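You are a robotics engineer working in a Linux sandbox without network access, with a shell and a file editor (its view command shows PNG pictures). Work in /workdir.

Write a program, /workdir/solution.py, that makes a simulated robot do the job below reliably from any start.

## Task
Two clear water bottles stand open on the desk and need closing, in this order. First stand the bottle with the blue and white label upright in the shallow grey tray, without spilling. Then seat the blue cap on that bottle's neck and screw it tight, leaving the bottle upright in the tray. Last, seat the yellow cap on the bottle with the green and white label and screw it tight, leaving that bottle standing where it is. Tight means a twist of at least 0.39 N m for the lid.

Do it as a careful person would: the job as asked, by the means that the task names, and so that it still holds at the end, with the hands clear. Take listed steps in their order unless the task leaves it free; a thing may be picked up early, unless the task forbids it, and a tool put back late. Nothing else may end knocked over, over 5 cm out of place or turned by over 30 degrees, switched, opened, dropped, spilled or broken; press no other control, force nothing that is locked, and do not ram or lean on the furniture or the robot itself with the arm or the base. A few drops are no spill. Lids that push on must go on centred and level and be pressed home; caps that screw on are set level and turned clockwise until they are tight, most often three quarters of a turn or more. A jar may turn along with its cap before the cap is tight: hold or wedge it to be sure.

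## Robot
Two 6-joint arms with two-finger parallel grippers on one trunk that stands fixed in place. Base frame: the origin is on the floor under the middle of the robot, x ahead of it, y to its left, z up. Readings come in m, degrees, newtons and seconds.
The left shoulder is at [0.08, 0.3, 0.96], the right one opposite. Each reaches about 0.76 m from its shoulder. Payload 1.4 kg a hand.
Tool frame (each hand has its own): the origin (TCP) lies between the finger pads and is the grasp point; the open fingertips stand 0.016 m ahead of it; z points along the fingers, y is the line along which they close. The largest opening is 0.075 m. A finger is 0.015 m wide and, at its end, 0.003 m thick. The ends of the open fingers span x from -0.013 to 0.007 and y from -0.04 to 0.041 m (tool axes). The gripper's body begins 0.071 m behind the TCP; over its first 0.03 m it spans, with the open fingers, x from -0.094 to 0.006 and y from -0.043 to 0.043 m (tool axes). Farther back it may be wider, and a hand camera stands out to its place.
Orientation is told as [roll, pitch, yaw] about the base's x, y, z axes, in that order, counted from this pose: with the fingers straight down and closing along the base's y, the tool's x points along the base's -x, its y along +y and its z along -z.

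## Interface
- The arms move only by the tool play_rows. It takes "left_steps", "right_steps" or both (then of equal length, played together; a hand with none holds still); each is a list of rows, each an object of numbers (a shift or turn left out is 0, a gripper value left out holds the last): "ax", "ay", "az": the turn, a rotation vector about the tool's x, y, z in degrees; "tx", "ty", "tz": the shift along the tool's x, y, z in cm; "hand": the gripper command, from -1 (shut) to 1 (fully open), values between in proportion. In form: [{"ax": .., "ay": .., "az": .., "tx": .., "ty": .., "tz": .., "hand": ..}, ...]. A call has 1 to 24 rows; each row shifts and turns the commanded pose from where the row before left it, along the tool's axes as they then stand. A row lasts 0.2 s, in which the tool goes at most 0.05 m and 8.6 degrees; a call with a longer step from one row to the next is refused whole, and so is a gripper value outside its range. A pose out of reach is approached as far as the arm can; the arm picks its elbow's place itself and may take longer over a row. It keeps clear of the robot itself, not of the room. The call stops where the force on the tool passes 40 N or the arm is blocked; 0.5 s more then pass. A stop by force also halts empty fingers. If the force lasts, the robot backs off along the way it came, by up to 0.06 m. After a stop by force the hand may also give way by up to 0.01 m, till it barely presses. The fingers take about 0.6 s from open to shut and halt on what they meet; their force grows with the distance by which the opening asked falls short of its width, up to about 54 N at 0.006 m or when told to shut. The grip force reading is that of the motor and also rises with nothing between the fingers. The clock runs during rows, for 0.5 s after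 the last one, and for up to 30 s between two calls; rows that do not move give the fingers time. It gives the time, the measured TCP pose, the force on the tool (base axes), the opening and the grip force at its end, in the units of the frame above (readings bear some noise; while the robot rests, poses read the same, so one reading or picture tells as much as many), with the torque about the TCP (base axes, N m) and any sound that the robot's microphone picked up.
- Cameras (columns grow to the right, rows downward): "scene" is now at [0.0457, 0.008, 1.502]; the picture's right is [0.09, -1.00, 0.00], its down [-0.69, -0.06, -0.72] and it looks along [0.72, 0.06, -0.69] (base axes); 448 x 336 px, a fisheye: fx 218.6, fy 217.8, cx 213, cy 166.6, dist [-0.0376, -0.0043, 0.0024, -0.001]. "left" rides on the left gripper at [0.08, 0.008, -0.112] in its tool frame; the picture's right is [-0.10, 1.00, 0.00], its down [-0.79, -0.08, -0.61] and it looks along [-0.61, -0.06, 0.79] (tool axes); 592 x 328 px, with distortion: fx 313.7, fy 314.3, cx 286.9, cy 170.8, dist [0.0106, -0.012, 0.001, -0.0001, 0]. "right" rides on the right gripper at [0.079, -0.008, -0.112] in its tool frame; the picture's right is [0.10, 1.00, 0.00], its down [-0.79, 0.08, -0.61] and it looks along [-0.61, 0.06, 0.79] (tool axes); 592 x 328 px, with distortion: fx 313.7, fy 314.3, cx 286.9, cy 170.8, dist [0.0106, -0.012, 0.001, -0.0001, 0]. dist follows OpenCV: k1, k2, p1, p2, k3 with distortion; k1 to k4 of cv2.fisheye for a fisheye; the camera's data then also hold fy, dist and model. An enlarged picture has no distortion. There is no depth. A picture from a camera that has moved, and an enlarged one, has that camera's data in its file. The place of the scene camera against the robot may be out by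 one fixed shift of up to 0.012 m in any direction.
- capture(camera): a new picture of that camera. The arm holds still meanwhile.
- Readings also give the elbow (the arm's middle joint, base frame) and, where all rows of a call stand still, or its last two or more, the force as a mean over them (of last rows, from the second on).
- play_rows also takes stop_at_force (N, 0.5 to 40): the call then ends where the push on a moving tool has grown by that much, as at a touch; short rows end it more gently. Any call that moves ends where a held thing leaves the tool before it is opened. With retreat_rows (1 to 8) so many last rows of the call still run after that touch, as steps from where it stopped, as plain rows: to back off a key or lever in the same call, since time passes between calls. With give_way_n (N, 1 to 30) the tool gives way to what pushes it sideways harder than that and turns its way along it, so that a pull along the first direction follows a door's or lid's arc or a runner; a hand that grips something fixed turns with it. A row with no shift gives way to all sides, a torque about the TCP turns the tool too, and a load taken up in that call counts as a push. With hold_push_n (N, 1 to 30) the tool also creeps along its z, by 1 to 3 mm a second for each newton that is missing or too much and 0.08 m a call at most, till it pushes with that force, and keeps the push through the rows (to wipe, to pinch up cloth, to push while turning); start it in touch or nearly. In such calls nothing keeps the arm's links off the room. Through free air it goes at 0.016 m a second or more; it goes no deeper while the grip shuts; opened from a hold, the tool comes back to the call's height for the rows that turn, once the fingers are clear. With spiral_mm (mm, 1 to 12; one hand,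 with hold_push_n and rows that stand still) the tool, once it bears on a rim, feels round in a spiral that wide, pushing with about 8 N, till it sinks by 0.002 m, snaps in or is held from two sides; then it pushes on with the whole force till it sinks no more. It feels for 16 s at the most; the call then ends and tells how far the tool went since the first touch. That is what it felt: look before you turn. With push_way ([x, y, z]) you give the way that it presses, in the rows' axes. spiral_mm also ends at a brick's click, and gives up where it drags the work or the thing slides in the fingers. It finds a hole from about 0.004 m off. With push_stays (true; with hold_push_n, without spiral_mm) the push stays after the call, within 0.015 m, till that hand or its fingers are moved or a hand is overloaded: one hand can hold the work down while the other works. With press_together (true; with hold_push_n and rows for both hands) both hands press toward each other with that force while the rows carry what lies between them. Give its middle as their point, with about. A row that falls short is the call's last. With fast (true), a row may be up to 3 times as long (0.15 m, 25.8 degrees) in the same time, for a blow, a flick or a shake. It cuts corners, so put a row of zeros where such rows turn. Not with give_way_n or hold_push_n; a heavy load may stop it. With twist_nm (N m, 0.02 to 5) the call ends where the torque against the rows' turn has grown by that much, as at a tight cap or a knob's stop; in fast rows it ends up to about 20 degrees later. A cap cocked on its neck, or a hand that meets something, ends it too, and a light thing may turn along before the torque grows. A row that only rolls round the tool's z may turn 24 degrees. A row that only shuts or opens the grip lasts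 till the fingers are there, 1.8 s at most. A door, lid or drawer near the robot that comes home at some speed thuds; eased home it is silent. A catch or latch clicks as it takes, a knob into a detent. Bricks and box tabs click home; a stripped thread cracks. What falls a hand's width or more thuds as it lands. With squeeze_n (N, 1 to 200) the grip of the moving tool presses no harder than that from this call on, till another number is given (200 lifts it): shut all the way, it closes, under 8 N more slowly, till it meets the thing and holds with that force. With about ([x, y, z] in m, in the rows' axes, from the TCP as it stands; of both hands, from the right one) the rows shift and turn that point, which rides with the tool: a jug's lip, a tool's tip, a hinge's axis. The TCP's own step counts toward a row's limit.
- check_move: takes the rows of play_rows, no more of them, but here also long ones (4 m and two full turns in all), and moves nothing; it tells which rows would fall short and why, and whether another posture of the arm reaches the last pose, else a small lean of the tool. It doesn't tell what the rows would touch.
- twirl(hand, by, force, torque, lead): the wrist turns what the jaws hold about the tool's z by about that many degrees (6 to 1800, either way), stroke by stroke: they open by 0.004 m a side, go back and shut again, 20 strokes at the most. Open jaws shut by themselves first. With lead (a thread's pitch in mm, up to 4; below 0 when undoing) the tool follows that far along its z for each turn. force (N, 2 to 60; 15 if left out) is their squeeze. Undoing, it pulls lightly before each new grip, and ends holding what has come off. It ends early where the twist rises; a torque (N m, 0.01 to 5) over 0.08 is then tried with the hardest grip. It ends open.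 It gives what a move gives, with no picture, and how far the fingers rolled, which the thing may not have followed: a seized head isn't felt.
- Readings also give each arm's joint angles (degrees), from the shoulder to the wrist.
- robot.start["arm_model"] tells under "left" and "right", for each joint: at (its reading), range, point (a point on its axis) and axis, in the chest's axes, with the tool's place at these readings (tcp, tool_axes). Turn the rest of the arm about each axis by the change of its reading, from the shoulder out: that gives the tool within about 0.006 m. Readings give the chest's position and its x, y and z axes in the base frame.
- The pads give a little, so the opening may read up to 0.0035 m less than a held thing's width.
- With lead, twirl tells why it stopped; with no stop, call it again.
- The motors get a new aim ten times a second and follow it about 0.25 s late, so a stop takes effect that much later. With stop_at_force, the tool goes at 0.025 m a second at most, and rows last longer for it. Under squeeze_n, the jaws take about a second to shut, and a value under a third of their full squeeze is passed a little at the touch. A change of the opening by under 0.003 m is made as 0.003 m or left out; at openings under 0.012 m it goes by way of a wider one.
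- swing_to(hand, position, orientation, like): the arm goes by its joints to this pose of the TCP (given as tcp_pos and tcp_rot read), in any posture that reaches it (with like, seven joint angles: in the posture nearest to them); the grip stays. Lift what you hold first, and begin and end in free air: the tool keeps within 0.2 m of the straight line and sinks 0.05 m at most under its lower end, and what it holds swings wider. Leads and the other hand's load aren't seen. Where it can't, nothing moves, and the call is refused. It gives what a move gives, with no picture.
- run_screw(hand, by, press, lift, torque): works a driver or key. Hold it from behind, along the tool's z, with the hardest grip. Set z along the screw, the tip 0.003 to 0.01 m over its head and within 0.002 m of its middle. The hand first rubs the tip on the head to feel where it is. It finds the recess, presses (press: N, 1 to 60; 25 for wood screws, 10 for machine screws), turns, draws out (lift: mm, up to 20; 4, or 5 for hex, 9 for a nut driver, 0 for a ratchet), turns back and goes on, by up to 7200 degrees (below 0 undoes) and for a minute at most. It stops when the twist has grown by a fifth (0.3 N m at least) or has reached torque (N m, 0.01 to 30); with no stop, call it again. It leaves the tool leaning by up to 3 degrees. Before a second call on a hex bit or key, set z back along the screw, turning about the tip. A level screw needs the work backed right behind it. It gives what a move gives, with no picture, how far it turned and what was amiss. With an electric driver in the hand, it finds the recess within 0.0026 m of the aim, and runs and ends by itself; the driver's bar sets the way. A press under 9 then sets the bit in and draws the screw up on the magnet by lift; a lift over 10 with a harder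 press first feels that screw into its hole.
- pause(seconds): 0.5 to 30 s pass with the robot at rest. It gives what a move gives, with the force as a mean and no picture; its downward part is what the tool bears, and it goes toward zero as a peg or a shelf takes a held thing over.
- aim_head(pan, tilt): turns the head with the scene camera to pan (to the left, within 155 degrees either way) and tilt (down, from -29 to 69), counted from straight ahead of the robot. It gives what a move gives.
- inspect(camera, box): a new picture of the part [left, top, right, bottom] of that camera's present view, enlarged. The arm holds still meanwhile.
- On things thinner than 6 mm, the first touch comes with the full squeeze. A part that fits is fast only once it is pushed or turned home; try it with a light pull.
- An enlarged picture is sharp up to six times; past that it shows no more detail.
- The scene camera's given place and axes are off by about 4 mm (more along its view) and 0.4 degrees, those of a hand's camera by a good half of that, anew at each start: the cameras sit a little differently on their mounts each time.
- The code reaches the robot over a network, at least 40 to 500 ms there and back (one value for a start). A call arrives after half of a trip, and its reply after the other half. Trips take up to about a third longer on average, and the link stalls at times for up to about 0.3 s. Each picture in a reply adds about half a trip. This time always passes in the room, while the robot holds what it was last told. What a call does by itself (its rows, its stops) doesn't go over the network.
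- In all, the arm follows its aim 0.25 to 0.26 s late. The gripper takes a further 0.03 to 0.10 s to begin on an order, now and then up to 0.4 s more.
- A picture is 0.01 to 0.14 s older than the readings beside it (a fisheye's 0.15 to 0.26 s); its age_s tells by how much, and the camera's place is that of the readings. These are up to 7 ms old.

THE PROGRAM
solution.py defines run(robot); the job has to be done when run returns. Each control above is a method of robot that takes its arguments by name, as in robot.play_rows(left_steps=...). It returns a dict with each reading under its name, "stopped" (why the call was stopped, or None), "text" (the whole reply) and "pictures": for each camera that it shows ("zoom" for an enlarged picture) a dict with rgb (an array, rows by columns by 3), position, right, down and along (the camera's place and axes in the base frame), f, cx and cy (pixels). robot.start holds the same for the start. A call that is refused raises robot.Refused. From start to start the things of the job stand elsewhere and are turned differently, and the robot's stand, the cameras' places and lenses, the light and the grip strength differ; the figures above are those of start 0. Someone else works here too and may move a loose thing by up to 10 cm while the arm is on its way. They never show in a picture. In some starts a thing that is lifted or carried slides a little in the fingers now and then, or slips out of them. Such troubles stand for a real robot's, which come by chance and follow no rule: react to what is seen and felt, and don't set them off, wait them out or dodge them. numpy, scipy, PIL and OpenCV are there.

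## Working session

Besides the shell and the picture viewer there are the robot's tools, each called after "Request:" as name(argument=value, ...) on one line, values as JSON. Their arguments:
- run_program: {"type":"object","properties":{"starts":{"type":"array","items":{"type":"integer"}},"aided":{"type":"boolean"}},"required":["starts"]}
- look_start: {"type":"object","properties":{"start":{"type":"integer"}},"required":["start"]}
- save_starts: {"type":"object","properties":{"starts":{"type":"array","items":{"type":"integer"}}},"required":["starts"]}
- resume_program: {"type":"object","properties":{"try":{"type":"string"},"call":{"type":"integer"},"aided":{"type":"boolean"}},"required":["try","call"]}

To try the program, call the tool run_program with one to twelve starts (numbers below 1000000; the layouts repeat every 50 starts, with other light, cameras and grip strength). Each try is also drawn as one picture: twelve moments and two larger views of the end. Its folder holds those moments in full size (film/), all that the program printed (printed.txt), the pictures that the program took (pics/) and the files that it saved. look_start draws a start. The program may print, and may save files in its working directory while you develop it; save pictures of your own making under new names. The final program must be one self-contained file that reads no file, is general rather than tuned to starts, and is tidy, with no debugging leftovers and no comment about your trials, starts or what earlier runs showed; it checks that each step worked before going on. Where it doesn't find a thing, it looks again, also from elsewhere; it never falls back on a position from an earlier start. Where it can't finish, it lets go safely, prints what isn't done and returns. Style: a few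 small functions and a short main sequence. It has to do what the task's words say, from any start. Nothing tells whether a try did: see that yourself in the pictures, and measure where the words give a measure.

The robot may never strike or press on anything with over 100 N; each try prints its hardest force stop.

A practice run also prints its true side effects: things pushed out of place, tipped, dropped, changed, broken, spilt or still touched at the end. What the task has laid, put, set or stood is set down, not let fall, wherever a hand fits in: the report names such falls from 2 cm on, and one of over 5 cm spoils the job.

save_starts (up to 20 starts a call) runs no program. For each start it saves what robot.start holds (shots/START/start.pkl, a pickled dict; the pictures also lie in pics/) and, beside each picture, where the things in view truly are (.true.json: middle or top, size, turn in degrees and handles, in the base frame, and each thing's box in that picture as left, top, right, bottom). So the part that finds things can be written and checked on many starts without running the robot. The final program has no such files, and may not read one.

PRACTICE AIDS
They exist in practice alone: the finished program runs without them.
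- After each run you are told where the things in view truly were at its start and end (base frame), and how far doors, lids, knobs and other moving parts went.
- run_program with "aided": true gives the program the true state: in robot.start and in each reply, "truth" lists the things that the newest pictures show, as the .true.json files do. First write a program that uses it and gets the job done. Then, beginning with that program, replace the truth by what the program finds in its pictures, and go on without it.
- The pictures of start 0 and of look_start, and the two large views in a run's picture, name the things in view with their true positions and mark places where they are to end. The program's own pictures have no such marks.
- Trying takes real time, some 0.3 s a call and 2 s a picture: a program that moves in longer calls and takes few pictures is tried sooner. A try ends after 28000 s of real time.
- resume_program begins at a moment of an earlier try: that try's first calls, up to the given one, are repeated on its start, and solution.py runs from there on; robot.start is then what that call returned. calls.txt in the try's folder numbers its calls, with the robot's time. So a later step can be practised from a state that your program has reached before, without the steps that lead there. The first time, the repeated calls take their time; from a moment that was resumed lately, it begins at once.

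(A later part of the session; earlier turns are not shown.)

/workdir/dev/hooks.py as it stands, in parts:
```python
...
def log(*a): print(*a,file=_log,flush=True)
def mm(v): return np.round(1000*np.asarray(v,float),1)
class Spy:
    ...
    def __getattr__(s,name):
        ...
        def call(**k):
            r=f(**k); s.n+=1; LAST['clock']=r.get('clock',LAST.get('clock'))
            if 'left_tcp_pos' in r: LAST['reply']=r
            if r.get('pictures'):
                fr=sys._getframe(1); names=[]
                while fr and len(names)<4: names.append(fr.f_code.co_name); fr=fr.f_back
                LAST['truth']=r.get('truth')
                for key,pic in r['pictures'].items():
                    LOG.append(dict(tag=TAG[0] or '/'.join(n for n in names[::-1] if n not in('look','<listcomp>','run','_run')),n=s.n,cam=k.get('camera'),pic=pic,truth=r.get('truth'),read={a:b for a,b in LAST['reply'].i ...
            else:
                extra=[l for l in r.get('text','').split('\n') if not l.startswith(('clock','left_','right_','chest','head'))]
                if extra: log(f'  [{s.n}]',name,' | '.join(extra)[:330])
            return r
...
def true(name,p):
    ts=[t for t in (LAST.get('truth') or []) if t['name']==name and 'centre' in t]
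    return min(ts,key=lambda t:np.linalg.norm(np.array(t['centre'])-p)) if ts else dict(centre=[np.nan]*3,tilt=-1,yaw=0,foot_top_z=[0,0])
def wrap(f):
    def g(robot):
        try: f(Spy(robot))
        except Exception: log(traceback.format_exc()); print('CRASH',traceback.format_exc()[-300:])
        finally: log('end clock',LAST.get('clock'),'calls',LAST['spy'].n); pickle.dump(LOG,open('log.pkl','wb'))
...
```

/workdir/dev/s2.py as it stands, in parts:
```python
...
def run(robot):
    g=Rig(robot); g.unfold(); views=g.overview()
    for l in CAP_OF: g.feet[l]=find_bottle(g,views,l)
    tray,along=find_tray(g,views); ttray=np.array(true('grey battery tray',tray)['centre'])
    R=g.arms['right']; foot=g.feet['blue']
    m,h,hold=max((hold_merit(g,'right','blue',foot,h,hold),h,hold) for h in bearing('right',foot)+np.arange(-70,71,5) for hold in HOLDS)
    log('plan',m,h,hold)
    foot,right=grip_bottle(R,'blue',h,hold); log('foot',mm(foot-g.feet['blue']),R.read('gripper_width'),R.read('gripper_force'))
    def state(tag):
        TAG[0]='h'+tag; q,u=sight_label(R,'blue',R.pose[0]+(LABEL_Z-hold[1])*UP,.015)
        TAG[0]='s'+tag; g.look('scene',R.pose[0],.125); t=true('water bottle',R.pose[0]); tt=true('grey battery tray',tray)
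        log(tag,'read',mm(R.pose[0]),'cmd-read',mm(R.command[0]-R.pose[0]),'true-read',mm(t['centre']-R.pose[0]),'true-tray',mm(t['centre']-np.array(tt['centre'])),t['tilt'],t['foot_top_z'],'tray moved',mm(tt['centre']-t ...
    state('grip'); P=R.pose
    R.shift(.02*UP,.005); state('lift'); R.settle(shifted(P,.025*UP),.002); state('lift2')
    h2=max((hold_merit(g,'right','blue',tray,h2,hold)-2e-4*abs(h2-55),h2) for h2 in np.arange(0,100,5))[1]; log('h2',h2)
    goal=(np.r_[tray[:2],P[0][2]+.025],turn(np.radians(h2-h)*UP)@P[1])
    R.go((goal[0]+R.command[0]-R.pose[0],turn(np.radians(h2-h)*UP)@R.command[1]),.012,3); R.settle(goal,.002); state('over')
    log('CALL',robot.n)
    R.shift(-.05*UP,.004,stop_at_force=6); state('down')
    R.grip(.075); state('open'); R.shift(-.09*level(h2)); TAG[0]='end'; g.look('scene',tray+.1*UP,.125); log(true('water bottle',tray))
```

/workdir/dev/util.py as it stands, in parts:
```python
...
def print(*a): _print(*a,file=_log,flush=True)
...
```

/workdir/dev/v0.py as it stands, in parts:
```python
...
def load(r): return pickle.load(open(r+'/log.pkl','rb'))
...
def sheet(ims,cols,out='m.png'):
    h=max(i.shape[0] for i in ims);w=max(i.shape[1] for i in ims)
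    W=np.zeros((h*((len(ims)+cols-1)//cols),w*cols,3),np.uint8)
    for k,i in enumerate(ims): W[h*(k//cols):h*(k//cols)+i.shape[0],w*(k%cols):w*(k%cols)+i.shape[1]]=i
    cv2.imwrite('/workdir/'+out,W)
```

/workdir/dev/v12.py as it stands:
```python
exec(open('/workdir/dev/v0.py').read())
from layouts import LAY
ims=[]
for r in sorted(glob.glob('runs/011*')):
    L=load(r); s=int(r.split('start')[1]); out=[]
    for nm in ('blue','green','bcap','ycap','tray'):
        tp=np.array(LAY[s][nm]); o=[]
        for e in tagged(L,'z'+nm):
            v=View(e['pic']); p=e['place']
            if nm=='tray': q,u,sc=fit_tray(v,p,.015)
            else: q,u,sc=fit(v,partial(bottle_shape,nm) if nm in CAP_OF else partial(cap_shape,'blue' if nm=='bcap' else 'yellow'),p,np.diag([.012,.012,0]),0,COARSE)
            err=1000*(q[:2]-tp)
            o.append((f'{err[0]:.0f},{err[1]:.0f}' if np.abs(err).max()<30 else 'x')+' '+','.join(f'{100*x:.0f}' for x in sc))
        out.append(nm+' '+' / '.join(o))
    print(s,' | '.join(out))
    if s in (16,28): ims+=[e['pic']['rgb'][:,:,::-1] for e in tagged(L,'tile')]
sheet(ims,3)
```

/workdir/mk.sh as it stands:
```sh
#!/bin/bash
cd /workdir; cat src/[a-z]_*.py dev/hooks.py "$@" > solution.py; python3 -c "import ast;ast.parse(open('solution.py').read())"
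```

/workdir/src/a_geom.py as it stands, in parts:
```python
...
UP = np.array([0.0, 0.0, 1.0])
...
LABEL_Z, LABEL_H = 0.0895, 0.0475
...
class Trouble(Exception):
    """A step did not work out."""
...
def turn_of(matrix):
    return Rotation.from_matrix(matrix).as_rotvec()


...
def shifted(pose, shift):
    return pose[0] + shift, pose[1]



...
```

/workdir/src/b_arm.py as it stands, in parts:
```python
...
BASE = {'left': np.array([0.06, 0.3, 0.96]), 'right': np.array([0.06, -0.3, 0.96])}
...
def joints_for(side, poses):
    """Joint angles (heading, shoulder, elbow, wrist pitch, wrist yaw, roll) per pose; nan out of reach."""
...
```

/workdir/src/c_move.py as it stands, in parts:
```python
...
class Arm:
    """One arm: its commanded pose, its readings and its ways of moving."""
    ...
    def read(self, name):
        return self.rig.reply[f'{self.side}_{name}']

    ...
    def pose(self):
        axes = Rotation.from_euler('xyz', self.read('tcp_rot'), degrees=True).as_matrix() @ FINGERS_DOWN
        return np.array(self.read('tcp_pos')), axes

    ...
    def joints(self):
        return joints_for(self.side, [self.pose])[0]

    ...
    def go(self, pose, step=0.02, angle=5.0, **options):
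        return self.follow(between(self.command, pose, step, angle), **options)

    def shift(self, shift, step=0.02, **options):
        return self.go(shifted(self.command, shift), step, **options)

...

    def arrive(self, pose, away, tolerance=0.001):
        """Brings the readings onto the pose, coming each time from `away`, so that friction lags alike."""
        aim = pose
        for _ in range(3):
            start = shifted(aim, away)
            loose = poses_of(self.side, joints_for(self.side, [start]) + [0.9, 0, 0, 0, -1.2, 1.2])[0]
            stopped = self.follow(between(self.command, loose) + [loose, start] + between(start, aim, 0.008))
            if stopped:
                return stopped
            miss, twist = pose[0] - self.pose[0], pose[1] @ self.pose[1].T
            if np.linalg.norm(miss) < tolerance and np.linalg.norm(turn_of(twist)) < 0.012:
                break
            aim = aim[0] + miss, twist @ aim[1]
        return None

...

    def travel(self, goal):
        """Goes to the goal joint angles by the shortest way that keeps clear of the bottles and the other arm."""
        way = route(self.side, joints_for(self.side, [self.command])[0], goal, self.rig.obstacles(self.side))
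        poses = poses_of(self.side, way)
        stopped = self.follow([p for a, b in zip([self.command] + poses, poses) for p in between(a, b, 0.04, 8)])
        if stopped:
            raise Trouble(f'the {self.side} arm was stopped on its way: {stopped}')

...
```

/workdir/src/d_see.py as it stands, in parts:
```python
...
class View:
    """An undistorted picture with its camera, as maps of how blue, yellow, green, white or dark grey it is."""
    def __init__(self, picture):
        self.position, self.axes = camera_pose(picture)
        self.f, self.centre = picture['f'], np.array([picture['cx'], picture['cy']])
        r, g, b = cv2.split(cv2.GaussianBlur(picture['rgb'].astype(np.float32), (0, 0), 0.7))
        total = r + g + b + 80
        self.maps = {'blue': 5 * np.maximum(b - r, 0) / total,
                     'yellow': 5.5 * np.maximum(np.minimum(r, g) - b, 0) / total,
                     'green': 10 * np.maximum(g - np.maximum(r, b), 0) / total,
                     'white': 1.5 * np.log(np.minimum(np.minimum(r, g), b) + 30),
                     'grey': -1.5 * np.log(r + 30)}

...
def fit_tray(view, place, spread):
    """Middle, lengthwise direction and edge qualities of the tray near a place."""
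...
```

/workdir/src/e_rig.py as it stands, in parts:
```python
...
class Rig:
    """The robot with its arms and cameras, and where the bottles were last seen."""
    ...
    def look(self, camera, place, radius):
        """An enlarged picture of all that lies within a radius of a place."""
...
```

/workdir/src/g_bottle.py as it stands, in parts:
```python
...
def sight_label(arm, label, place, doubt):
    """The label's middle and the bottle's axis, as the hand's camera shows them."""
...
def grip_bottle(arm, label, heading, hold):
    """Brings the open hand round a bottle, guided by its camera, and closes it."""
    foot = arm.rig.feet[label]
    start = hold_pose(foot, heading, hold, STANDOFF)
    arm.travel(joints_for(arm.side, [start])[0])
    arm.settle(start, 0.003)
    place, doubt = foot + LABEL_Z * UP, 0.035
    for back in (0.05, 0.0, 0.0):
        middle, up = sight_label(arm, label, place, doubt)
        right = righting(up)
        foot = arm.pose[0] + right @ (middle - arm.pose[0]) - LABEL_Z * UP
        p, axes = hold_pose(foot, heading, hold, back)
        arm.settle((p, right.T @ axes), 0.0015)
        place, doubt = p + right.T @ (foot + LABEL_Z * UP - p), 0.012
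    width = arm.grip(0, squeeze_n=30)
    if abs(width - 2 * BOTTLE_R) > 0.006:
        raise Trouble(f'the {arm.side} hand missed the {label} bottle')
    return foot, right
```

```bash
cd /workdir && for s in 5 7 12; do echo == $s; grep -v '^  File\|^    [a-z~ ]*[~^]\|Traceback' runs/012_start$s/log.txt | cut -c1-230; done; python3 - <<'E'
exec(open('/workdir/dev/v0.py').read())
ims=[]
L=load('runs/012_start1'); 
for e in L:
    if 'tray' in e['tag']: print(fit_tray(View(e['pic']),np.array([.43,-.16,.76]),.02))
for s in (7,12):
    L=load(f'runs/012_start{s}'); print([e['tag'] for e in L][-7:])
    ims+=[e['pic']['rgb'][:,:,::-1] for e in L if e['cam']=='right'][1:5]
sheet([cv2.resize(i,None,fx=.55,fy=.55,interpolation=cv2.INTER_AREA) for i in ims],4)
E
```

```text
== 5
  [1] play_rows left joints allow a turn about the tool's z of: [120.0, -120.0]
  [2] play_rows left joints allow a turn about the tool's z of: [120.0, -120.0]
  [3] play_rows right joints allow a turn about the tool's z of: [120.0, -120.0]
  [4] play_rows right joints allow a turn about the tool's z of: [120.0, -120.0]
plan 0.015221201401710056 100.77008247356065 (75, 0.1)
  [14] play_rows right joints allow a turn about the tool's z of: [210.0, -30.0]
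  [15] play_rows right joints allow a turn about the tool's z of: [20.0, -30.0]
    settle [-2.   1.7 -2.2] [0.6 0.5 0.4]
  [16] play_rows right joints allow a turn about the tool's z of: [20.0, -20.0]
  label [-6.3  4.1 -7. ] [0.3 0.7] [0.47 0.54 0.22] tool [-7.5  6.5 96.8]
    settle [-14.6  43.7  -6.1] [-0.8  0.4  0.1]
  [18] play_rows right joints allow a turn about the tool's z of: [60.0, -40.0]
    settle [ 1.9 -1.5  9.1] [-0.8 -1.3 -0.2]
  [19] play_rows right joints allow a turn about the tool's z of: [60.0, -40.0]
  label [0.6 1.6 2.4] [0.2 0.3] [0.52 0.51 0.35] tool [-6.4 -2.3 51.8]
    settle [-7.6 51.1  2.8] [ 0.6 -0.4 -0.1]
  [21] play_rows right joints allow a turn about the tool's z of: [180.0, -60.0]
    settle [-3.   1.9  1.3] [0.2 0.5 0. ]
  [22] play_rows right joints allow a turn about the tool's z of: [180.0, -60.0]
  label [-2.2  2.9  4.3] [-0.3 -3.5] [0.54 0.24 0.43] tool [4.8 1.6 4.9]
    settle [-2.2  2.7  4.4] [ 4.  -0.5  0. ]
  [24] play_rows right joints allow a turn about the tool's z of: [170.0, -70.0]
    settle [-0.5 -1.2  1.3] [0.5 0.1 0.4]
  [25] play_rows right joints allow a turn about the tool's z of: [170.0, -70.0]
    settle [ 2.7 -0.3  0.6] [ 0.1 -0.4 -0.1]
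  [26] play_rows right joints allow a turn about the tool's z of: [170.0, -70.0]
    settle [ 0.3 -0.6 -2.3] [-0.3  0.2 -0.2]
  [27] play_rows right joints allow a turn about the tool's z of: [170.0, -70.0]
    settle [-0.2 -1.4 -2.6] [-0.5  0.3  0. ]
  [28] play_rows right joints allow a turn about the tool's z of: [170.0, -70.0]
    settle [ 1.2 -0.1 -2.2] [-0.1  0.1 -0.3]
  [29] play_rows right joints allow a turn about the tool's z of: [170.0, -70.0]
    settle [ 1.   0.2 -1.9] [-0.1  0.1 -0.3]
  [30] play_rows right joints allow a turn about the tool's z of: [170.0, -70.0]
    settle [-0.1 -0.5 -2.8] [-0.1 -0.1  0.1]
  [31] play_rows right joints allow a turn about the tool's z of: [170.0, -70.0]
  [32] play_rows right joints allow a turn about the tool's z of: [170.0, -70.0]
foot [-7.8  8.3  0.2] 0.0625 28.7
  label [ 3.4 -6.6 -8.9] [-0.7  4.2] [0.51 0.42 0.7 ] tool [20.5 -2.  -3.1]
grip read [515.8  42.3 863.9] cmd-read [ 0.3 -1.4 -4.4] true-read [ 3.2 -7.3  3.1] true-tray [ 89. 195. 101.] 0 [0.76, 0.973] tray moved [0. 0. 0.] 0.0 [2.0, -0.3, 2.1]
  [35] play_rows right joints allow a turn about the tool's z of: [170.0, -70.0]
  label [ 3.  -6.7 -9.3] [-0.7  4.6] [0.52 0.41 0.71] tool [20.9 -1.6 -2.9]
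lift read [514.6  40.9 865.4] cmd-read [ 1.5 -0.  14.1] true-read [ 3.4 -6.9  1.6] true-tray [ 88. 194. 101.] 0 [0.76, 0.973] tray moved [0. 0. 0.] 0.0 [4.1, 1.3, -3.5]
    settle [ 1.2  1.4 23.5] [ 0.2 -0.1  0. ]
  [38] play_rows right joints allow a turn about the tool's z of: [170.0, -70.0]
    try: f(Spy(robot))
    R.shift(.02*UP,.005); state('lift'); R.settle(shifted(P,.025*UP),.002); state('lift2')
    raise Trouble(f'the {self.side} hand met something')
<run_path>.Trouble: the right hand met something

end clock 45.5 calls 38
== 7
  [1] play_rows left joints allow a turn about the tool's z of: [130.0, -130.0]
  [2] play_rows left joints allow a turn about the tool's z of: [120.0, -120.0]
  [3] play_rows right joints allow a turn about the tool's z of: [120.0, -120.0]
  [4] play_rows right joints allow a turn about the tool's z of: [120.0, -120.0]
plan 0.04 39.324640036211385 (75, 0.1)
  [14] play_rows right joints allow a turn about the tool's z of: [120.0, -120.0]
  [15] play_rows right joints allow a turn about the tool's z of: [120.0, -110.0]
    settle [-2.4  1.2 -3.2] [-0.1  0.2  0.1]
  [16] play_rows right joints allow a turn about the tool's z of: [120.0, -120.0]
  label [  6.8  -2.3 -19.7] [1.1 3.8] [0.65 0.58 0.44] tool [ 5.8 -8.  97.9]
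    settle [ 38.8  23.5 -14.8] [-4.   1.4 -0.3]
  [18] play_rows right joints allow a turn about the tool's z of: [120.0, -110.0]
    settle [ 2.5 -0.1  0.2] [-0.2  0.3 -0.1]
  [19] play_rows right joints allow a turn about the tool's z of: [120.0, -110.0]
  label [1.9 1.3 1.1] [0.4 3.9] [0.64 0.53 0.47] tool [-5.9 -0.7 53.2]
    settle [41.1 33.1  1.8] [-0.1 -1.  -0. ]
  [21] play_rows right joints allow a turn about the tool's z of: [120.0, -110.0]
    settle [ 0.9 -0.1 -2.4] [-0.2 -0.2  0.3]
  [22] play_rows right joints allow a turn about the tool's z of: [120.0, -110.0]
  label [-1.3  1.8  0.8] [0.3 4. ] [0.68 0.36 0.45] tool [9.2 2.4 2.8]
    settle [-1.3  2.   0.9] [ 0.2 -0.1  0.1]
  [24] play_rows right joints allow a turn about the tool's z of: [120.0, -110.0]
    settle [-1.5  1.8  1.7] [ 0.3 -0.  -0.1]
  [25] play_rows right joints allow a turn about the tool's z of: [120.0, -110.0]
    settle [ 0.3 -0.1  2.6] [ 0.3 -0.1 -0.2]
  [26] play_rows right joints allow a turn about the tool's z of: [120.0, -110.0]
    settle [0.1 0.1 2.5] [ 0.2 -0.3  0.1]
  [27] play_rows right joints allow a turn about the tool's z of: [120.0, -110.0]
  [28] play_rows right joints allow a turn about the tool's z of: [120.0, -110.0]
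foot [  7.7   2.5 -12.9] 0.063 28.6
  label [-3.4 -3.5 -2.1] [3.9 6.6] [0.62 0.3  0.61] tool [13.5  0.1 -0.8]
grip read [519.7  72.8 846.3] cmd-read [0.6 1.3 2.9] true-read [-14.7  -4.8  19.7] true-tray [ 75. 178. 100.] 0 [0.76, 0.973] tray moved [0. 0. 0.] 0.0 [-0.3, -1.4, -0.3]
  [31] play_rows right joints allow a turn about the tool's z of: [120.0, -110.0]
  label [4.2 9.8 0.9] [2.  6.8] [0.68 0.17 0.51] tool [ 5.6  5.4 12.1]
lift read [516.6  69.6 848. ] cmd-read [ 3.7  4.5 21.2] true-read [-14.6  -4.6  19. ] true-tray [ 72. 175. 101.] 2 [0.76, 0.975] tray moved [0. 0. 0.] 0.0 [5.6, 4.6, -6.2]
    settle [ 3.1  3.2 23.3] [ 1.3 -1.5  0.1]
  [34] play_rows right joints allow a turn about the tool's z of: [120.0, -110.0]
    try: f(Spy(robot))
    R.shift(.02*UP,.005); state('lift'); R.settle(shifted(P,.025*UP),.002); state('lift2')
    raise Trouble(f'the {self.side} hand met something')
<run_path>.Trouble: the right hand met something

end clock 43.2 calls 34
== 12
  [1] play_rows left joints allow a turn about the tool's z of: [120.0, -120.0]
  [2] play_rows left joints allow a turn about the tool's z of: [120.0, -120.0]
  [3] play_rows right joints allow a turn about the tool's z of: [120.0, -120.0]
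  [4] play_rows right joints allow a turn about the tool's z of: [120.0, -120.0]
plan 0.038 60.59642631261574 (75, 0.1)
  [14] play_rows right joints allow a turn about the tool's z of: [120.0, -110.0]
  [15] play_rows right joints allow a turn about the tool's z of: [120.0, -110.0]
    settle [-2.7  0.8 -5.8] [-0.3  0.4  0.3]
  [16] play_rows right joints allow a turn about the tool's z of: [120.0, -110.0]
  label [-20.   -5.6  15.9] [-4.7  0.3] [0.51 0.65 0.76] tool [-23.3  15.7  71.5]
    settle [-1.  29.5 13.2] [-0.5 -4.6  0.1]
  [18] play_rows right joints allow a turn about the tool's z of: [130.0, -100.0]
    settle [3.8 1.6 4.9] [ 0.5 -1.  -0.2]
  [19] play_rows right joints allow a turn about the tool's z of: [130.0, -100.0]
  label [0.9 1.3 1.6] [-5.1 -0.9] [0.54 0.71 0.66] tool [-5.2 -1.2 52.5]
    settle [26.4 44.7  0.9] [ 1.2 -0.2 -0.1]
  [21] play_rows right joints allow a turn about the tool's z of: [120.0, -100.0]
    settle [-2.1 -0.5 -3.8] [-0.1  1.1 -0.1]
  [22] play_rows right joints allow a turn about the tool's z of: [120.0, -110.0]
    settle [-0.7 -0.7 -1.3] [0.1 0.2 0.1]
  [23] play_rows right joints allow a turn about the tool's z of: [120.0, -110.0]
  label [0.9 2.8 1.1] [-5.4 -1.8] [0.63 0.51 0.31] tool [9.  0.5 4.5]
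    settle [0.5 1.8 0.6] [ 0.9 -0.5  0.2]
  [25] play_rows right joints allow a turn about the tool's z of: [120.0, -110.0]
  [26] play_rows right joints allow a turn about the tool's z of: [120.0, -110.0]
foot [-17.8  -1.9  15.7] 0.063 29.9
  label [3.9 7.7 0.8] [-4.1  1.4] [0.56 0.12 0.43] tool [ 7.8  1.  10.4]
    try: f(Spy(robot))
    state('grip'); P=R.pose
    TAG[0]='h'+tag; q,u=sight_label(R,'blue',R.pose[0]+(LABEL_Z-hold[1])*UP,.015)
    raise Trouble(f'the {label} bottle is not where it was')
<run_path>.Trouble: the blue bottle is not where it was

end clock 35.6 calls 27
(array([ 0.4308, -0.1627,  0.76  ]), array([1.    , 0.0005, 0.    ]), array([0.1352, 0.6249, 0.1923, 0.5263], dtype=float32))
(array([ 0.4296, -0.1608,  0.76  ]), array([ 1.    , -0.0012,  0.    ]), array([0.485 , 0.    , 0.0485, 0.    ], dtype=float32))
(array([ 0.4355, -0.1692,  0.76  ]), array([ 0.8521, -0.5234,  0.    ]), array([0., 0., 0., 0.], dtype=float32))
['grip_bottle/sight_label', 'grip_bottle/sight_label', 'grip_bottle/sight_label', 'hgrip', 'sgrip', 'hlift', 'slift']
['find_bottle/find_round', 'find_bottle/find_round', 'g/find_tray', 'grip_bottle/sight_label', 'grip_bottle/sight_label', 'grip_bottle/sight_label', 'hgrip']
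```

View /workdir/m.png

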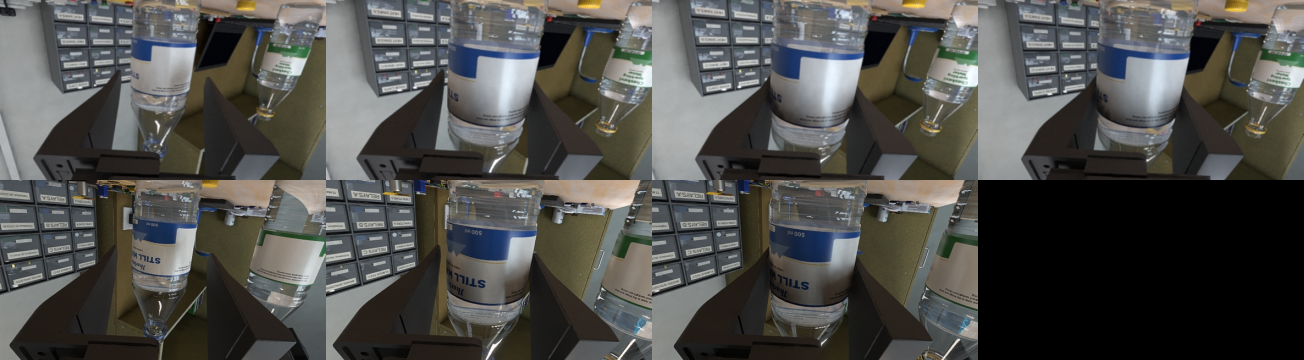

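```bash
cd /workdir && python3 - <<'E'
s=open('dev/hooks.py').read()
s=s.replace("if not l.startswith(('clock','left_','right_','chest','head'))]","if not l.startswith(('clock','left_','right_','chest','head')) and 'joints allow' not in l]")
s=s.replace("print('CRASH',traceback.format_exc()[-300:])","print('CRASH',traceback.format_exc()[-90:])")
open('dev/hooks.py','w').write(s)
s=open('src/d_see.py').read()
s=s.replace("'grey': -1.5 * np.log(r + 30)}","'grey': 8 * (b - r) / total - np.log(r + 30)}")
open('src/d_see.py','w').write(s)
s=open('src/c_move.py').read()
a=s.index("    def arrive"); b=s.index("    def travel")
s=s[:a]+'''    def correct(self, pose, most=1.0):
        """Adds to the command what the soft joints leave out of a pose; in height, no more than `most`."""
        (p, axes), (aim, aim_axes) = self.pose, self.command
        miss = np.clip(pose[0] - p, [-1, -1, -most], [1, 1, most])
        log('    correct', mm(pose[0] - p), np.degrees(turn_of(pose[1] @ axes.T)).round(1), 'lag', mm(aim - p))
        stopped = self.go((aim + miss, pose[1] @ axes.T @ aim_axes), 0.01)
        if stopped or np.linalg.norm(self.command[0] - self.pose[0]) > 0.06:
            raise Trouble(f'the {self.side} hand met something')

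    def settle(self, pose, tolerance=0.001, most=1.0, tries=6):
        """Brings the readings onto a pose nearby."""
        for _ in range(tries):
            miss, twist = pose[0] - self.pose[0], turn_of(pose[1] @ self.pose[1].T)
            if np.linalg.norm(miss) < tolerance and np.linalg.norm(twist) < 15 * tolerance:
                return
            self.correct(pose, most)

'''+s[b:]
open('src/c_move.py','w').write(s)
s=open('src/g_bottle.py').read()
s=s.replace("for back in (0.05, 0.0, 0.0):","for back in (0.045, 0.0):")
open('src/g_bottle.py','w').write(s)
s=open('dev/s2.py').read()
s=s.replace("TAG[0]='h'+tag; q,u=sight_label(R,'blue',R.pose[0]+(LABEL_Z-hold[1])*UP,.015)","TAG[0]='h'+tag; g.look('right',R.pose[0],1)")
s=s.replace("R.shift(.02*UP,.005); state('lift'); R.settle(shifted(P,.025*UP),.002); state('lift2')","R.settle(shifted(P,.025*UP),.003,.01,12); state('lift')")
s=s.replace("R.shift(-.05*UP,.004,stop_at_force=6); state('down')","""goal=shifted(goal,-.06*UP)
    for i in range(16):
        R.correct(goal,.006)
        if R.command[0][2]<R.pose[0][2]-.006: break
    state('down')""")
open('dev/s2.py','w').write(s)
E
./mk.sh dev/s2.py; python3 dev/v12.py | sed 's/.*| tray/tray/'
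```

```text
tray 4,9 67,37,61,76 / x 68,-0,41,7
tray -2,4 77,16,37,73 / x 71,24,16,33
tray 3,-3 67,62,53,68 / x 59,30,32,6
tray 9,-7 72,67,47,70 / x 87,3,32,3
tray 7,-5 66,56,45,69 / x 1,61,14,24
tray 7,2 78,72,65,77 / x 65,3,40,2
tray 7,-9 65,61,62,77 / x 63,-0,44,0
tray 5,-2 63,63,55,71 / x 3,73,23,25
```

Request:
run_program(starts=[1,7,12], aided=true)

```text
start 1: the program ran to its end; ended at 71 s after 58 calls; force stops 0; side effects: none; picture: runs/013_start1/film.png
truly, at the start (base frame, m): water bottle middle [0.494, -0.066, 0.866], turned 19.0 degrees; grey battery tray top [0.43, -0.16, 0.763], turned 0.0 degrees; water bottle middle [0.398, 0.071, 0.866], turned 153.0 degrees; lid middle [0.53, -0.24, 0.766], turned -90.0 degrees; grey battery tray middle [0.43, -0.16, 0.766], turned 0.0 degrees; lid middle [0.53, 0.23, 0.766], turned -90.0 degrees; soldering iron middle [0.711, -0.205, 0.799], turned -90.0 degrees; green practice board middle [0.645, -0.085, 0.774], turned -90.0 degrees; steel board holder middle [0.645, -0.085, 0.767], turned -90.0 degrees; soldering iron rest middle [0.71, -0.19, 0.783], turned -90.0 degrees; transistor bag middle [0.657, 0.5, 0.765]; test button middle [0.676, 0.088, 0.78], slid to -0.0 (shut 0.0, open 0.002); yellow battery tester middle [0.695, 0.105, 0.774], turned -94.0 degrees; experiment board middle [0.75, 0.31, 0.78], turned -87.0 degrees; top desk drawer middle [0.535, -0.569, 0.618], slid to 0.0 (shut 0.0, open 0.36); kitchen scale tare button middle [0.674, -0.575, 0.779], slid to -0.0 (shut 0.0, open 0.002)
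truly, at the end (base frame, m): water bottle middle [0.435, -0.16, 0.87], turned 32.0 degrees; grey battery tray top [0.431, -0.16, 0.763], turned 0.0 degrees; water bottle middle [0.398, 0.071, 0.866], turned 153.0 degrees; grey battery tray middle [0.431, -0.16, 0.766], turned 0.0 degrees; lid middle [0.53, -0.24, 0.766], turned -90.0 degrees; green practice board middle [0.645, -0.085, 0.774], turned -90.0 degrees; steel board holder middle [0.645, -0.085, 0.767], turned -90.0 degrees; soldering iron middle [0.711, -0.205, 0.799], turned -90.0 degrees; soldering iron rest middle [0.71, -0.19, 0.783], turned -90.0 degrees; lid middle [0.53, 0.23, 0.766], turned -90.0 degrees; top desk drawer middle [0.535, -0.569, 0.618], slid to 0.0 (shut 0.0, open 0.36); white battery charger middle [0.77, -0.035, 0.777], turned -88.0 degrees; test button middle [0.676, 0.088, 0.78], slid to -0.0 (shut 0.0, open 0.002)
truly, parts that move: test button slides from 0 (shut) to 2 (open) mm: -0 at the start, -0 to -0 on the way, -0 at the end; top desk drawer slides from 0 (shut) to 360 (open) mm: 0 at the start, 0 to 0 on the way, 0 at the end; kitchen scale tare button slides from 0 (shut) to 2 (open) mm: -0 at the start, -0 to -0 on the way, -0 at the end; spray head slides from 0 (shut) to 5 (open) mm: -0 at the start, -0 to -0 on the way, -0 at the end; second bay contact spring slides from 0 (shut) to 2 (open) mm: -0 at the start, -0 to -0 on the way, -0 at the end; first bay contact spring slides from 0 (shut) to 2 (open) mm: -0 at the start, -0 to -0 on the way, -0 at the end

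start 7: the program ran to its end; ended at 42 s after 31 calls; force stops 0; side effects: water bottle is still touched; picture: runs/013_start7/film.png
truly, at the start (base frame, m): water bottle middle [0.505, 0.068, 0.866], turned 39.0 degrees; grey battery tray top [0.43, -0.11, 0.763], turned 0.0 degrees; water bottle middle [0.457, 0.325, 0.866], turned -19.0 degrees; lid middle [0.53, -0.19, 0.766], turned -90.0 degrees; grey battery tray middle [0.43, -0.11, 0.766], turned 0.0 degrees; lid middle [0.53, 0.28, 0.766], turned -90.0 degrees; soldering iron middle [0.711, -0.155, 0.799], turned -90.0 degrees; empty white reel middle [0.585, -0.595, 0.772], turned -70.0 degrees; soldering iron rest middle [0.71, -0.14, 0.783], turned -90.0 degrees; top desk drawer middle [0.535, -0.519, 0.618], slid to 0.0 (shut 0.0, open 0.36); green practice board middle [0.645, -0.035, 0.774], turned -90.0 degrees; steel board holder middle [0.645, -0.035, 0.767], turned -90.0 degrees; test button middle [0.676, 0.138, 0.78], slid to -0.0 (shut 0.0, open 0.002); kitchen scale middle [0.76, -0.47, 0.769], turned -90.0 degrees; yellow battery tester middle [0.695, 0.155, 0.774], turned -94.0 degrees; soldering iron lead middle [0.823, -0.284, 0.766]
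truly, at the end (base frame, m): water bottle middle [0.504, 0.066, 0.871], turned 39.0 degrees; water bottle middle [0.457, 0.325, 0.866], turned -19.0 degrees; green practice board middle [0.645, -0.035, 0.774], turned -90.0 degrees; steel board holder middle [0.645, -0.035, 0.767], turned -90.0 degrees; test button middle [0.676, 0.138, 0.78], slid to -0.0 (shut 0.0, open 0.002); tester contact spring middle [0.671, 0.182, 0.785], slid to -0.0 (shut 0.0, open 0.002); grey battery tray middle [0.43, -0.11, 0.766], turned 0.0 degrees; yellow battery tester middle [0.695, 0.155, 0.774], turned -94.0 degrees; lid middle [0.53, 0.28, 0.766], turned -90.0 degrees; first bay contact spring middle [0.726, 0.03, 0.791], slid to -0.0 (shut 0.0, open 0.002); second bay contact spring middle [0.727, -0.004, 0.791], slid to -0.0 (shut 0.0, open 0.002); white battery charger middle [0.77, 0.015, 0.777], turned -88.0 degrees; soldering iron rest middle [0.71, -0.14, 0.783], turned -90.0 degrees; soldering iron middle [0.711, -0.155, 0.799], turned -90.0 degrees; experiment board middle [0.75, 0.36, 0.78], turned -87.0 degrees; motor switch middle [0.693, 0.419, 0.782], slid to 0.0 (shut 0.0, open 0.012)
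truly, parts that move: top desk drawer slides from 0 (shut) to 360 (open) mm: 0 at the start, 0 to 0 on the way, 0 at the end; test button slides from 0 (shut) to 2 (open) mm: -0 at the start, -0 to -0 on the way, -0 at the end; servo dial turns from 0 (shut) to 180 (open) degrees: 0 at the start, 0 to 0 on the way, 0 at the end; motor switch slides from 0 (shut) to 12 (open) mm: 0 at the start, 0 to 0 on the way, 0 at the end; first bay contact spring slides from 0 (shut) to 2 (open) mm: -0 at the start, -0 to -0 on the way, -0 at the end; tester contact spring slides from 0 (shut) to 2 (open) mm: -0 at the start, -0 to -0 on the way, -0 at the end; second bay contact spring slides from 0 (shut) to 2 (open) mm: -0 at the start, -0 to -0 on the way, -0 at the end
CRASH e(f'the {self.side} hand met something')
<run_path>.Trouble: the right hand met something

start 12: the program ran to its end; ended at 45 s after 37 calls; force stops 0; side effects: water bottle is still touched; picture: runs/013_start12/film.png
truly, at the start (base frame, m): water bottle middle [0.53, 0.104, 0.866], turned 22.0 degrees; grey battery tray top [0.43, -0.16, 0.763], turned 0.0 degrees; water bottle middle [0.41, 0.178, 0.866], turned 123.0 degrees; lid middle [0.53, -0.24, 0.766], turned -90.0 degrees; lid middle [0.53, 0.23, 0.766], turned -90.0 degrees; grey battery tray middle [0.43, -0.16, 0.766], turned 0.0 degrees; yellow bell button middle [0.702, 0.273, 0.779], slid to -0.0 (shut 0.0, open 0.002); soldering iron middle [0.711, -0.205, 0.799], turned -90.0 degrees; green practice board middle [0.645, -0.085, 0.774], turned -90.0 degrees; transistor bag middle [0.657, 0.5, 0.765]; steel board holder middle [0.645, -0.085, 0.767], turned -90.0 degrees; soldering iron rest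 middle [0.71, -0.19, 0.783], turned -90.0 degrees; test button middle [0.676, 0.088, 0.78], slid to -0.0 (shut 0.0, open 0.002); experiment board middle [0.75, 0.31, 0.78], turned -87.0 degrees; yellow battery tester middle [0.695, 0.105, 0.774], turned -94.0 degrees; top desk drawer middle [0.535, -0.569, 0.618], slid to 0.0 (shut 0.0, open 0.36)
truly, at the end (base frame, m): water bottle middle [0.526, 0.102, 0.867], turned 21.0 degrees; grey battery tray top [0.43, -0.16, 0.763], turned 0.0 degrees; water bottle middle [0.41, 0.178, 0.866], turned 123.0 degrees; lid middle [0.53, 0.23, 0.766], turned -90.0 degrees; tester contact spring middle [0.671, 0.132, 0.785], slid to -0.0 (shut 0.0, open 0.002); test button middle [0.676, 0.088, 0.78], slid to -0.0 (shut 0.0, open 0.002); yellow battery tester middle [0.695, 0.105, 0.774], turned -94.0 degrees; green practice board middle [0.645, -0.085, 0.774], turned -90.0 degrees; steel board holder middle [0.645, -0.085, 0.767], turned -90.0 degrees; yellow bell button middle [0.702, 0.273, 0.779], slid to -0.0 (shut 0.0, open 0.002); grey battery tray middle [0.43, -0.16, 0.766], turned 0.0 degrees; white battery charger middle [0.77, -0.035, 0.777], turned -88.0 degrees; yellow propeller middle [0.8, 0.22, 0.806], turned to -0.0 degrees (shut 0.0, open 360.0); experiment board middle [0.75, 0.31, 0.78], turned -87.0 degrees; servo arm middle [0.805, 0.285, 0.798], turned to 0.0 degrees (shut 0.0, open 180.0); soldering iron rest middle [0.71, -0.19, 0.783], turned -90.0 degrees
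truly, parts that move: yellow bell button slides from 0 (shut) to 2 (open) mm: -0 at the start, -0 to -0 on the way, -0 at the end; test button slides from 0 (shut) to 2 (open) mm: -0 at the start, -0 to -0 on the way, -0 at the end; top desk drawer slides from 0 (shut) to 360 (open) mm: 0 at the start, 0 to 0 on the way, 0 at the end; tester contact spring slides from 0 (shut) to 2 (open) mm: -0 at the start, -0 to -0 on the way, -0 at the end; yellow propeller turns from 0 (shut) to 360 (open) degrees: -0 at the start, -0 to -0 on the way, -0 at the end; servo arm turns from 0 (shut) to 180 (open) degrees: 0 at the start, 0 to 0 on the way, 0 at the end
CRASH e(f'the {self.side} hand met something')
<run_path>.Trouble: the right hand met something
```

```bash
cd /workdir && for s in 1 7 12; do echo == $s; sed -n '/^foot/,$p' runs/013_start$s/log.txt | grep -v '^  File\|^    [a-zA-Z~ ]*[~^]\|Traceback' | cut -c1-200; done
```

```text
== 1
foot [-0.5  8.3  3.7] 0.0636 28.8
grip read [491.6 -59.8 862.6] cmd-read [0.6 1.5 1. ] true-read [ 2.4 -6.2  3.4] true-tray [ 64.  94. 100.] 0 [0.76, 0.973] tray moved [0. 0. 0.] 0.0 [-4.3, -2.1, 2.7]
    correct [ 0.  0. 25.] [0. 0. 0.] lag [0.6 1.5 1. ]
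    correct [ 0.8  0.9 24. ] [ 0.3 -0.5  0.1] lag [ 1.4  2.4 10. ]
    correct [ 2.1  2.9 23.4] [ 1.  -1.9  0.5] lag [ 3.5  5.3 19.4]
    correct [ 3.   1.7 22.7] [ 0.9 -1.9  0.3] lag [ 6.5  7.  28.7]
    correct [ 3.9  0.5 22.3] [ 0.6 -2.1  0.2] lag [10.4  7.5 38.3]
    correct [ 2.5  0.4 18.7] [ 0.2 -1.4  0. ] lag [12.9  7.9 44.7]
    correct [ 1.8 -1.4 11.7] [-0.1 -0.1 -0.6] lag [14.7  6.5 47.7]
lift read [492.8 -59.5 887.7] cmd-read [13.5  6.2 45.9] true-read [ 1.2 -4.5  1.3] true-tray [ 64.  96. 123.] 1 [0.781, 0.996] tray moved [0. 0. 0.] 0.0 [-0.4, 0.2, -7.9]
h2 60
    correct [ -8.1  -6.3 -21.4] [-4.6  1.5  0.9] lag [ 5.4 -0.1 24.5]
    correct [ 1.4  1.7 -1.9] [ 0.   0.5 -0.4] lag [ 6.7  1.6 22.6]
    correct [ 1.4  1.2 -1.3] [ 0.1  0.3 -0.3] lag [ 8.1  2.7 21.3]
over read [ 429.8 -164.2  888.3] cmd-read [ 8.1  4.  20.6] true-read [ 0.2 -3.8  8.7] true-tray [  0.  -8. 131.] 3 [0.789, 1.006] tray moved [0. 0. 0.] 0.0 [1.3, -1.0, -3.4]
CALL 41
    correct [  0.1   1.3 -60.7] [0.1 0.1 0.4] lag [ 8.1  4.  20.6]
    correct [ -0.5   0.5 -57.1] [0.2 0.2 0.4] lag [ 7.6  4.5 18.2]
    correct [ -0.5  -0.7 -50.2] [-0.1  0.1 -0. ] lag [ 7.   3.8 19.1]
    correct [ -0.6  -0.5 -47.4] [-0.1  0.2  0.1] lag [ 6.4  3.2 15.9]
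    correct [  0.8   0.7 -41.4] [-0.  -0.1 -0.1] lag [ 7.1  3.9 15.9]
    correct [  0.5   0.4 -34.3] [-0.1 -0.2 -0.1] lag [ 7.6  4.3 17. ]
    correct [ -1.5  -1.1 -34.2] [-0.1  1.4 -0.4] lag [ 6.   3.1 11.1]
    correct [ -1.5  -1.9 -34.1] [-0.2  1.6 -0.7] lag [4.5 1.2 5.2]
    correct [ -2.1  -1.  -33.4] [-0.4  1.6 -0.5] lag [ 2.3  0.2 -0.1]
    correct [ -2.5  -1.2 -33.1] [-0.4  1.5 -0.6] lag [-0.2 -1.  -5.8]
down read [ 432.6 -161.8  860.5] cmd-read [ -3.   -2.2 -11.6] true-read [-0.6 -2.2 10.5] true-tray [  1.  -4. 105.] 3 [0.763, 0.98] tray moved [1. 0. 0.] 0.0 [-0.9, 0.8, 3.4]
open read [ 432.  -163.   854.7] cmd-read [-2.4 -1.  -5.8] true-read [ 3.   3.  15.3] true-tray [  4.   0. 104.] 0 [0.764, 0.977] tray moved [1. 0. 0.] 0.0 [1.7, -0.1, 1.0]
{'name': 'water bottle', 'centre': [0.435, -0.16, 0.87], 'size': [0.064, 0.064, 0.213], 'yaw': 32.0, 'tilt': 0, 'foot_top_z': [0.764, 0.977]}
end clock 70.4 calls 58
== 7
foot [  7.7  -0.1 -13.7] 0.0633 28.9
grip read [518.8  70.1 845.1] cmd-read [ 1.4 -0.7 -2.8] true-read [-13.8  -2.1  21.9] true-tray [ 75. 178. 101.] 0 [0.76, 0.973] tray moved [0. 0. 0.] 0.0 [-1.5, -1.7, 1.4]
    correct [ 0.  0. 25.] [0. 0. 0.] lag [ 1.4 -0.7 -2.8]
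    correct [ 0.2  0.1 24.4] [ 0.1 -0.1 -0. ] lag [ 1.6 -0.6  6.6]
    correct [ 3.   2.3 24.2] [ 1.1 -1.3 -0.1] lag [ 4.6  1.7 16.4]
    correct [ 3.3  2.6 23.7] [ 1.2 -1.6  0.1] lag [ 7.9  4.3 25.9]
    correct [ 3.1  3.3 23.4] [ 1.3 -1.7  0.1] lag [11.   7.6 35.6]
    correct [ 2.9  3.3 23.2] [ 1.2 -1.6  0.1] lag [13.9 10.9 45.4]
    correct [ 2.5  2.  22. ] [ 1.2 -1.2 -0.1] lag [16.4 12.9 54.2]
    try: f(Spy(robot))
    R.settle(shifted(P,.025*UP),.003,.01,12); state('lift')
    self.correct(pose, most)
    raise Trouble(f'the {self.side} hand met something')
<run_path>.Trouble: the right hand met something

end clock 41.7 calls 31
== 12
foot [-18.3  -4.8  15.3] 0.0628 29.2
grip read [516.5 104.3 874.7] cmd-read [-0.3  0.9 -4.7] true-read [14.5 -0.3 -7.7] true-tray [101. 264. 101.] 0 [0.76, 0.973] tray moved [0. 0. 0.] 0.0 [-0.9, -1.3, 3.8]
    correct [ 0.  0. 25.] [0. 0. 0.] lag [-0.3  0.9 -4.7]
    correct [-0.4  0.3 23.8] [ 0.  0. -0.] lag [-0.7  1.2  4.1]
    correct [ 1.   1.7 23.1] [ 0.8 -0.7  0.1] lag [ 0.3  2.9 13.4]
    correct [ 2.   2.6 22.8] [ 1.3 -1.4  0.2] lag [ 2.3  5.5 23.1]
    correct [ 1.7  2.7 21.9] [ 1.3 -1.4  0.2] lag [ 4.   8.2 32.2]
    correct [ 2.3  2.3 21.5] [ 1.1 -1.7  0.2] lag [ 6.3 10.5 41.8]
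    correct [ 2.7  1.7 20.9] [ 1.  -1.6  0.1] lag [ 9.  12.2 51.2]
  [37] play_rows stops so far: 1 | stopped in row 2 (right hand): the arm was blocked; the commanded pose is now the measured one
    try: f(Spy(robot))
    R.settle(shifted(P,.025*UP),.003,.01,12); state('lift')
    self.correct(pose, most)
    raise Trouble(f'the {self.side} hand met something')
<run_path>.Trouble: the right hand met something

end clock 45.2 calls 37
```

```bash
cd /workdir && sed -n '24,32p' runs/013_start12/calls.txt && cat > dev/s3.py <<'E'
@wrap
def run(robot):
    g=Rig.__new__(Rig); g.robot=robot; g.reply=robot.start; g.arms={s:Arm(g,s) for s in BASE}
    R=g.arms['right']; R.command=shifted(R.pose,np.array([-.3,.9,-4.7])/1000); P=R.pose; C=R.command
    def st(tag,r=None):
        robot.capture(camera='right'); t=true('water bottle',R.pose[0])
        log(tag,r,'read',mm(R.pose[0]-P[0]),'lag',mm(R.command[0]-R.pose[0]),'jlag',(joints_for('right',[R.command])[0]-R.joints).round(1),'j',R.joints.round(1),t['centre'],t['tilt'],R.read('wrist_force'))
    st('start')
    J=joints_for('right',[C])[0]
    r=R.go(shifted(C,.085*UP),.008); st('cont',r)
    g.reply=robot.pause(seconds=2); st('pause')
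    g.reply=robot.pause(seconds=5); st('pause')
    for i in range(3): r=R.shift(-.012*UP); st('down',r)
    for i in range(4): r=R.shift(.012*UP); st('up',r)
E
./mk.sh dev/s3.py
```

```text
24 32.4 s inspect
25 34.2 s play_rows
26 35.0 s play_rows
27 35.8 s play_rows
28 37.3 s play_rows
29 37.4 s inspect
30 37.6 s inspect
31 38.6 s play_rows
32 39.6 s play_rows
```

Request:
resume_program(try="runs/013_start12", call=28, aided=true)

```text
start 12: the program ran to its end; ended at 56 s after 21 calls; force stops 0; side effects: water bottle is still touched; picture: runs/014_start12/film.png
truly, at the start (base frame, m): water bottle middle [0.53, 0.104, 0.866], turned 22.0 degrees; grey battery tray top [0.43, -0.16, 0.763], turned 0.0 degrees; water bottle middle [0.41, 0.178, 0.866], turned 123.0 degrees; lid middle [0.53, -0.24, 0.766], turned -90.0 degrees; lid middle [0.53, 0.23, 0.766], turned -90.0 degrees; grey battery tray middle [0.43, -0.16, 0.766], turned 0.0 degrees; yellow bell button middle [0.702, 0.273, 0.779], slid to -0.0 (shut 0.0, open 0.002); soldering iron middle [0.711, -0.205, 0.799], turned -90.0 degrees; green practice board middle [0.645, -0.085, 0.774], turned -90.0 degrees; transistor bag middle [0.657, 0.5, 0.765]; steel board holder middle [0.645, -0.085, 0.767], turned -90.0 degrees; soldering iron rest middle [0.71, -0.19, 0.783], turned -90.0 degrees; test button middle [0.676, 0.088, 0.78], slid to -0.0 (shut 0.0, open 0.002); experiment board middle [0.75, 0.31, 0.78], turned -87.0 degrees; yellow battery tester middle [0.695, 0.105, 0.774], turned -94.0 degrees; top desk drawer middle [0.535, -0.569, 0.618], slid to 0.0 (shut 0.0, open 0.36)
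truly, at the end (base frame, m): water bottle middle [0.518, 0.094, 0.898], turned 21.0 degrees; grey battery tray top [0.43, -0.16, 0.763], turned 0.0 degrees; water bottle middle [0.41, 0.178, 0.866], turned 123.0 degrees; lid middle [0.53, 0.23, 0.766], turned -90.0 degrees; yellow battery tester middle [0.695, 0.105, 0.774], turned -94.0 degrees; green practice board middle [0.645, -0.085, 0.774], turned -90.0 degrees; steel board holder middle [0.645, -0.085, 0.767], turned -90.0 degrees; grey battery tray middle [0.43, -0.16, 0.766], turned 0.0 degrees; yellow bell button middle [0.702, 0.273, 0.779], slid to -0.0 (shut 0.0, open 0.002); white battery charger middle [0.77, -0.035, 0.777], turned -88.0 degrees; yellow propeller middle [0.8, 0.22, 0.806], turned to -0.0 degrees (shut 0.0, open 360.0); experiment board middle [0.75, 0.31, 0.78], turned -87.0 degrees; soldering iron rest middle [0.71, -0.19, 0.783], turned -90.0 degrees; servo arm middle [0.805, 0.285, 0.798], turned to 0.0 degrees (shut 0.0, open 180.0); soldering iron middle [0.711, -0.205, 0.799], turned -90.0 degrees; red led module middle [0.877, 0.25, 0.766], turned -90.0 degrees
truly, parts that move: yellow bell button slides from 0 (shut) to 2 (open) mm: -0 at the start, -0 to -0 on the way, -0 at the end; test button slides from 0 (shut) to 2 (open) mm: -0 at the start, -0 to -0 on the way, -0 at the end; top desk drawer slides from 0 (shut) to 360 (open) mm: 0 at the start, 0 to 0 on the way, 0 at the end; yellow propeller turns from 0 (shut) to 360 (open) degrees: -0 at the start, -0 to -0 on the way, -0 at the end; servo arm turns from 0 (shut) to 180 (open) degrees: 0 at the start, 0 to 0 on the way, 0 at the end; tester contact spring slides from 0 (shut) to 2 (open) mm: -0 at the start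, -0 to -0 on the way, -0 at the end
```

```bash
cd /workdir && cat $(ls -d runs/* | tail -1)/log.txt
```

```text
start None read [0. 0. 0.] lag [-0.3  0.9 -4.7] jlag [ 0.1  0.8 -0.1 -0.7 -0.1  0. ] j [ 35.9  46.1 101.2 -44.   23.3  -9.4] [0.531, 0.104, 0.867] 0 [-1.2, -2.2, 3.7]
cont None read [-11.2 -11.   25. ] lag [10.9 11.9 55.3] jlag [ 0.2 -2.8 -1.6 -4.3  0.4  0.2] j [ 35.9  38.5  99.3 -25.9  22.7  -9.6] [0.517, 0.093, 0.887] 8 [-2.7, -1.1, -7.8]
pause None read [-11.6 -10.9  24.6] lag [11.3 11.8 55.7] jlag [ 0.1 -2.8 -1.5 -4.6  0.5  0.2] j [ 35.9  38.5  99.2 -25.6  22.7  -9.5] [0.517, 0.093, 0.888] 8 [-0.1, -1.0, -6.6]
pause None read [-11.4 -10.8  25.5] lag [11.1 11.7 54.8] jlag [ 0.2 -2.7 -1.4 -4.6  0.3  0.2] j [ 35.9  38.5  99.2 -25.5  22.8  -9.6] [0.517, 0.093, 0.889] 8 [0.3, -0.4, -6.7]
down None read [-9.6 -9.1 28.5] lag [ 9.3 10.  39.8] jlag [ 0.1 -1.5 -0.6 -5.5  0.5  0.2] j [ 35.9  38.6  99.3 -26.9  22.6  -9.5] [0.52, 0.095, 0.893] 6 [1.7, 0.7, -4.0]
down None read [-9.  -8.7 25.3] lag [ 8.7  9.6 31. ] jlag [ 0.1 -0.6 -0.4 -5.9  0.4  0.2] j [ 35.9  39.1  99.8 -28.6  22.7  -9.6] [0.52, 0.095, 0.89] 6 [0.1, -0.2, -0.8]
down None read [-9.8 -9.4  9.4] lag [ 9.5 10.3 34.9] jlag [ 0.1 -1.  -0.4 -6.1  0.5  0.2] j [ 35.9  40.9 100.4 -30.5  22.7  -9.6] [0.519, 0.094, 0.874] 6 [0.3, 0.7, -0.9]
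up None read [-11.2 -10.5   7.5] lag [10.9 11.4 48.8] jlag [ 0.1 -2.3 -1.  -4.9  0.4  0.2] j [ 35.9  40.8 100.3 -29.5  22.7  -9.6] [0.518, 0.093, 0.871] 7 [1.8, 1.6, -5.8]
up None read [-13.4 -11.5  10.2] lag [13.1 12.4 58.1] jlag [ 0.1 -2.9 -1.6 -4.6  0.4  0.2] j [ 35.9  40.  100.2 -27.7  22.7  -9.5] [0.516, 0.092, 0.873] 8 [1.2, -0.7, -10.5]
up None read [-12.2 -10.6  24. ] lag [11.9 11.5 56.3] jlag [ 0.1 -2.8 -1.5 -4.6  0.6  0.2] j [ 36.   38.5  99.3 -25.5  22.6  -9.5] [0.517, 0.093, 0.887] 8 [-4.1, -4.3, -6.3]
up None read [-10.9  -9.8  35.2] lag [10.6 10.7 57.1] jlag [ 0.1 -3.  -1.3 -4.6  0.5  0.2] j [ 36.   37.5  98.1 -23.3  22.6  -9.6] [0.518, 0.094, 0.898] 8 [-1.9, -1.5, -8.9]
end clock 55.6 calls 21
```

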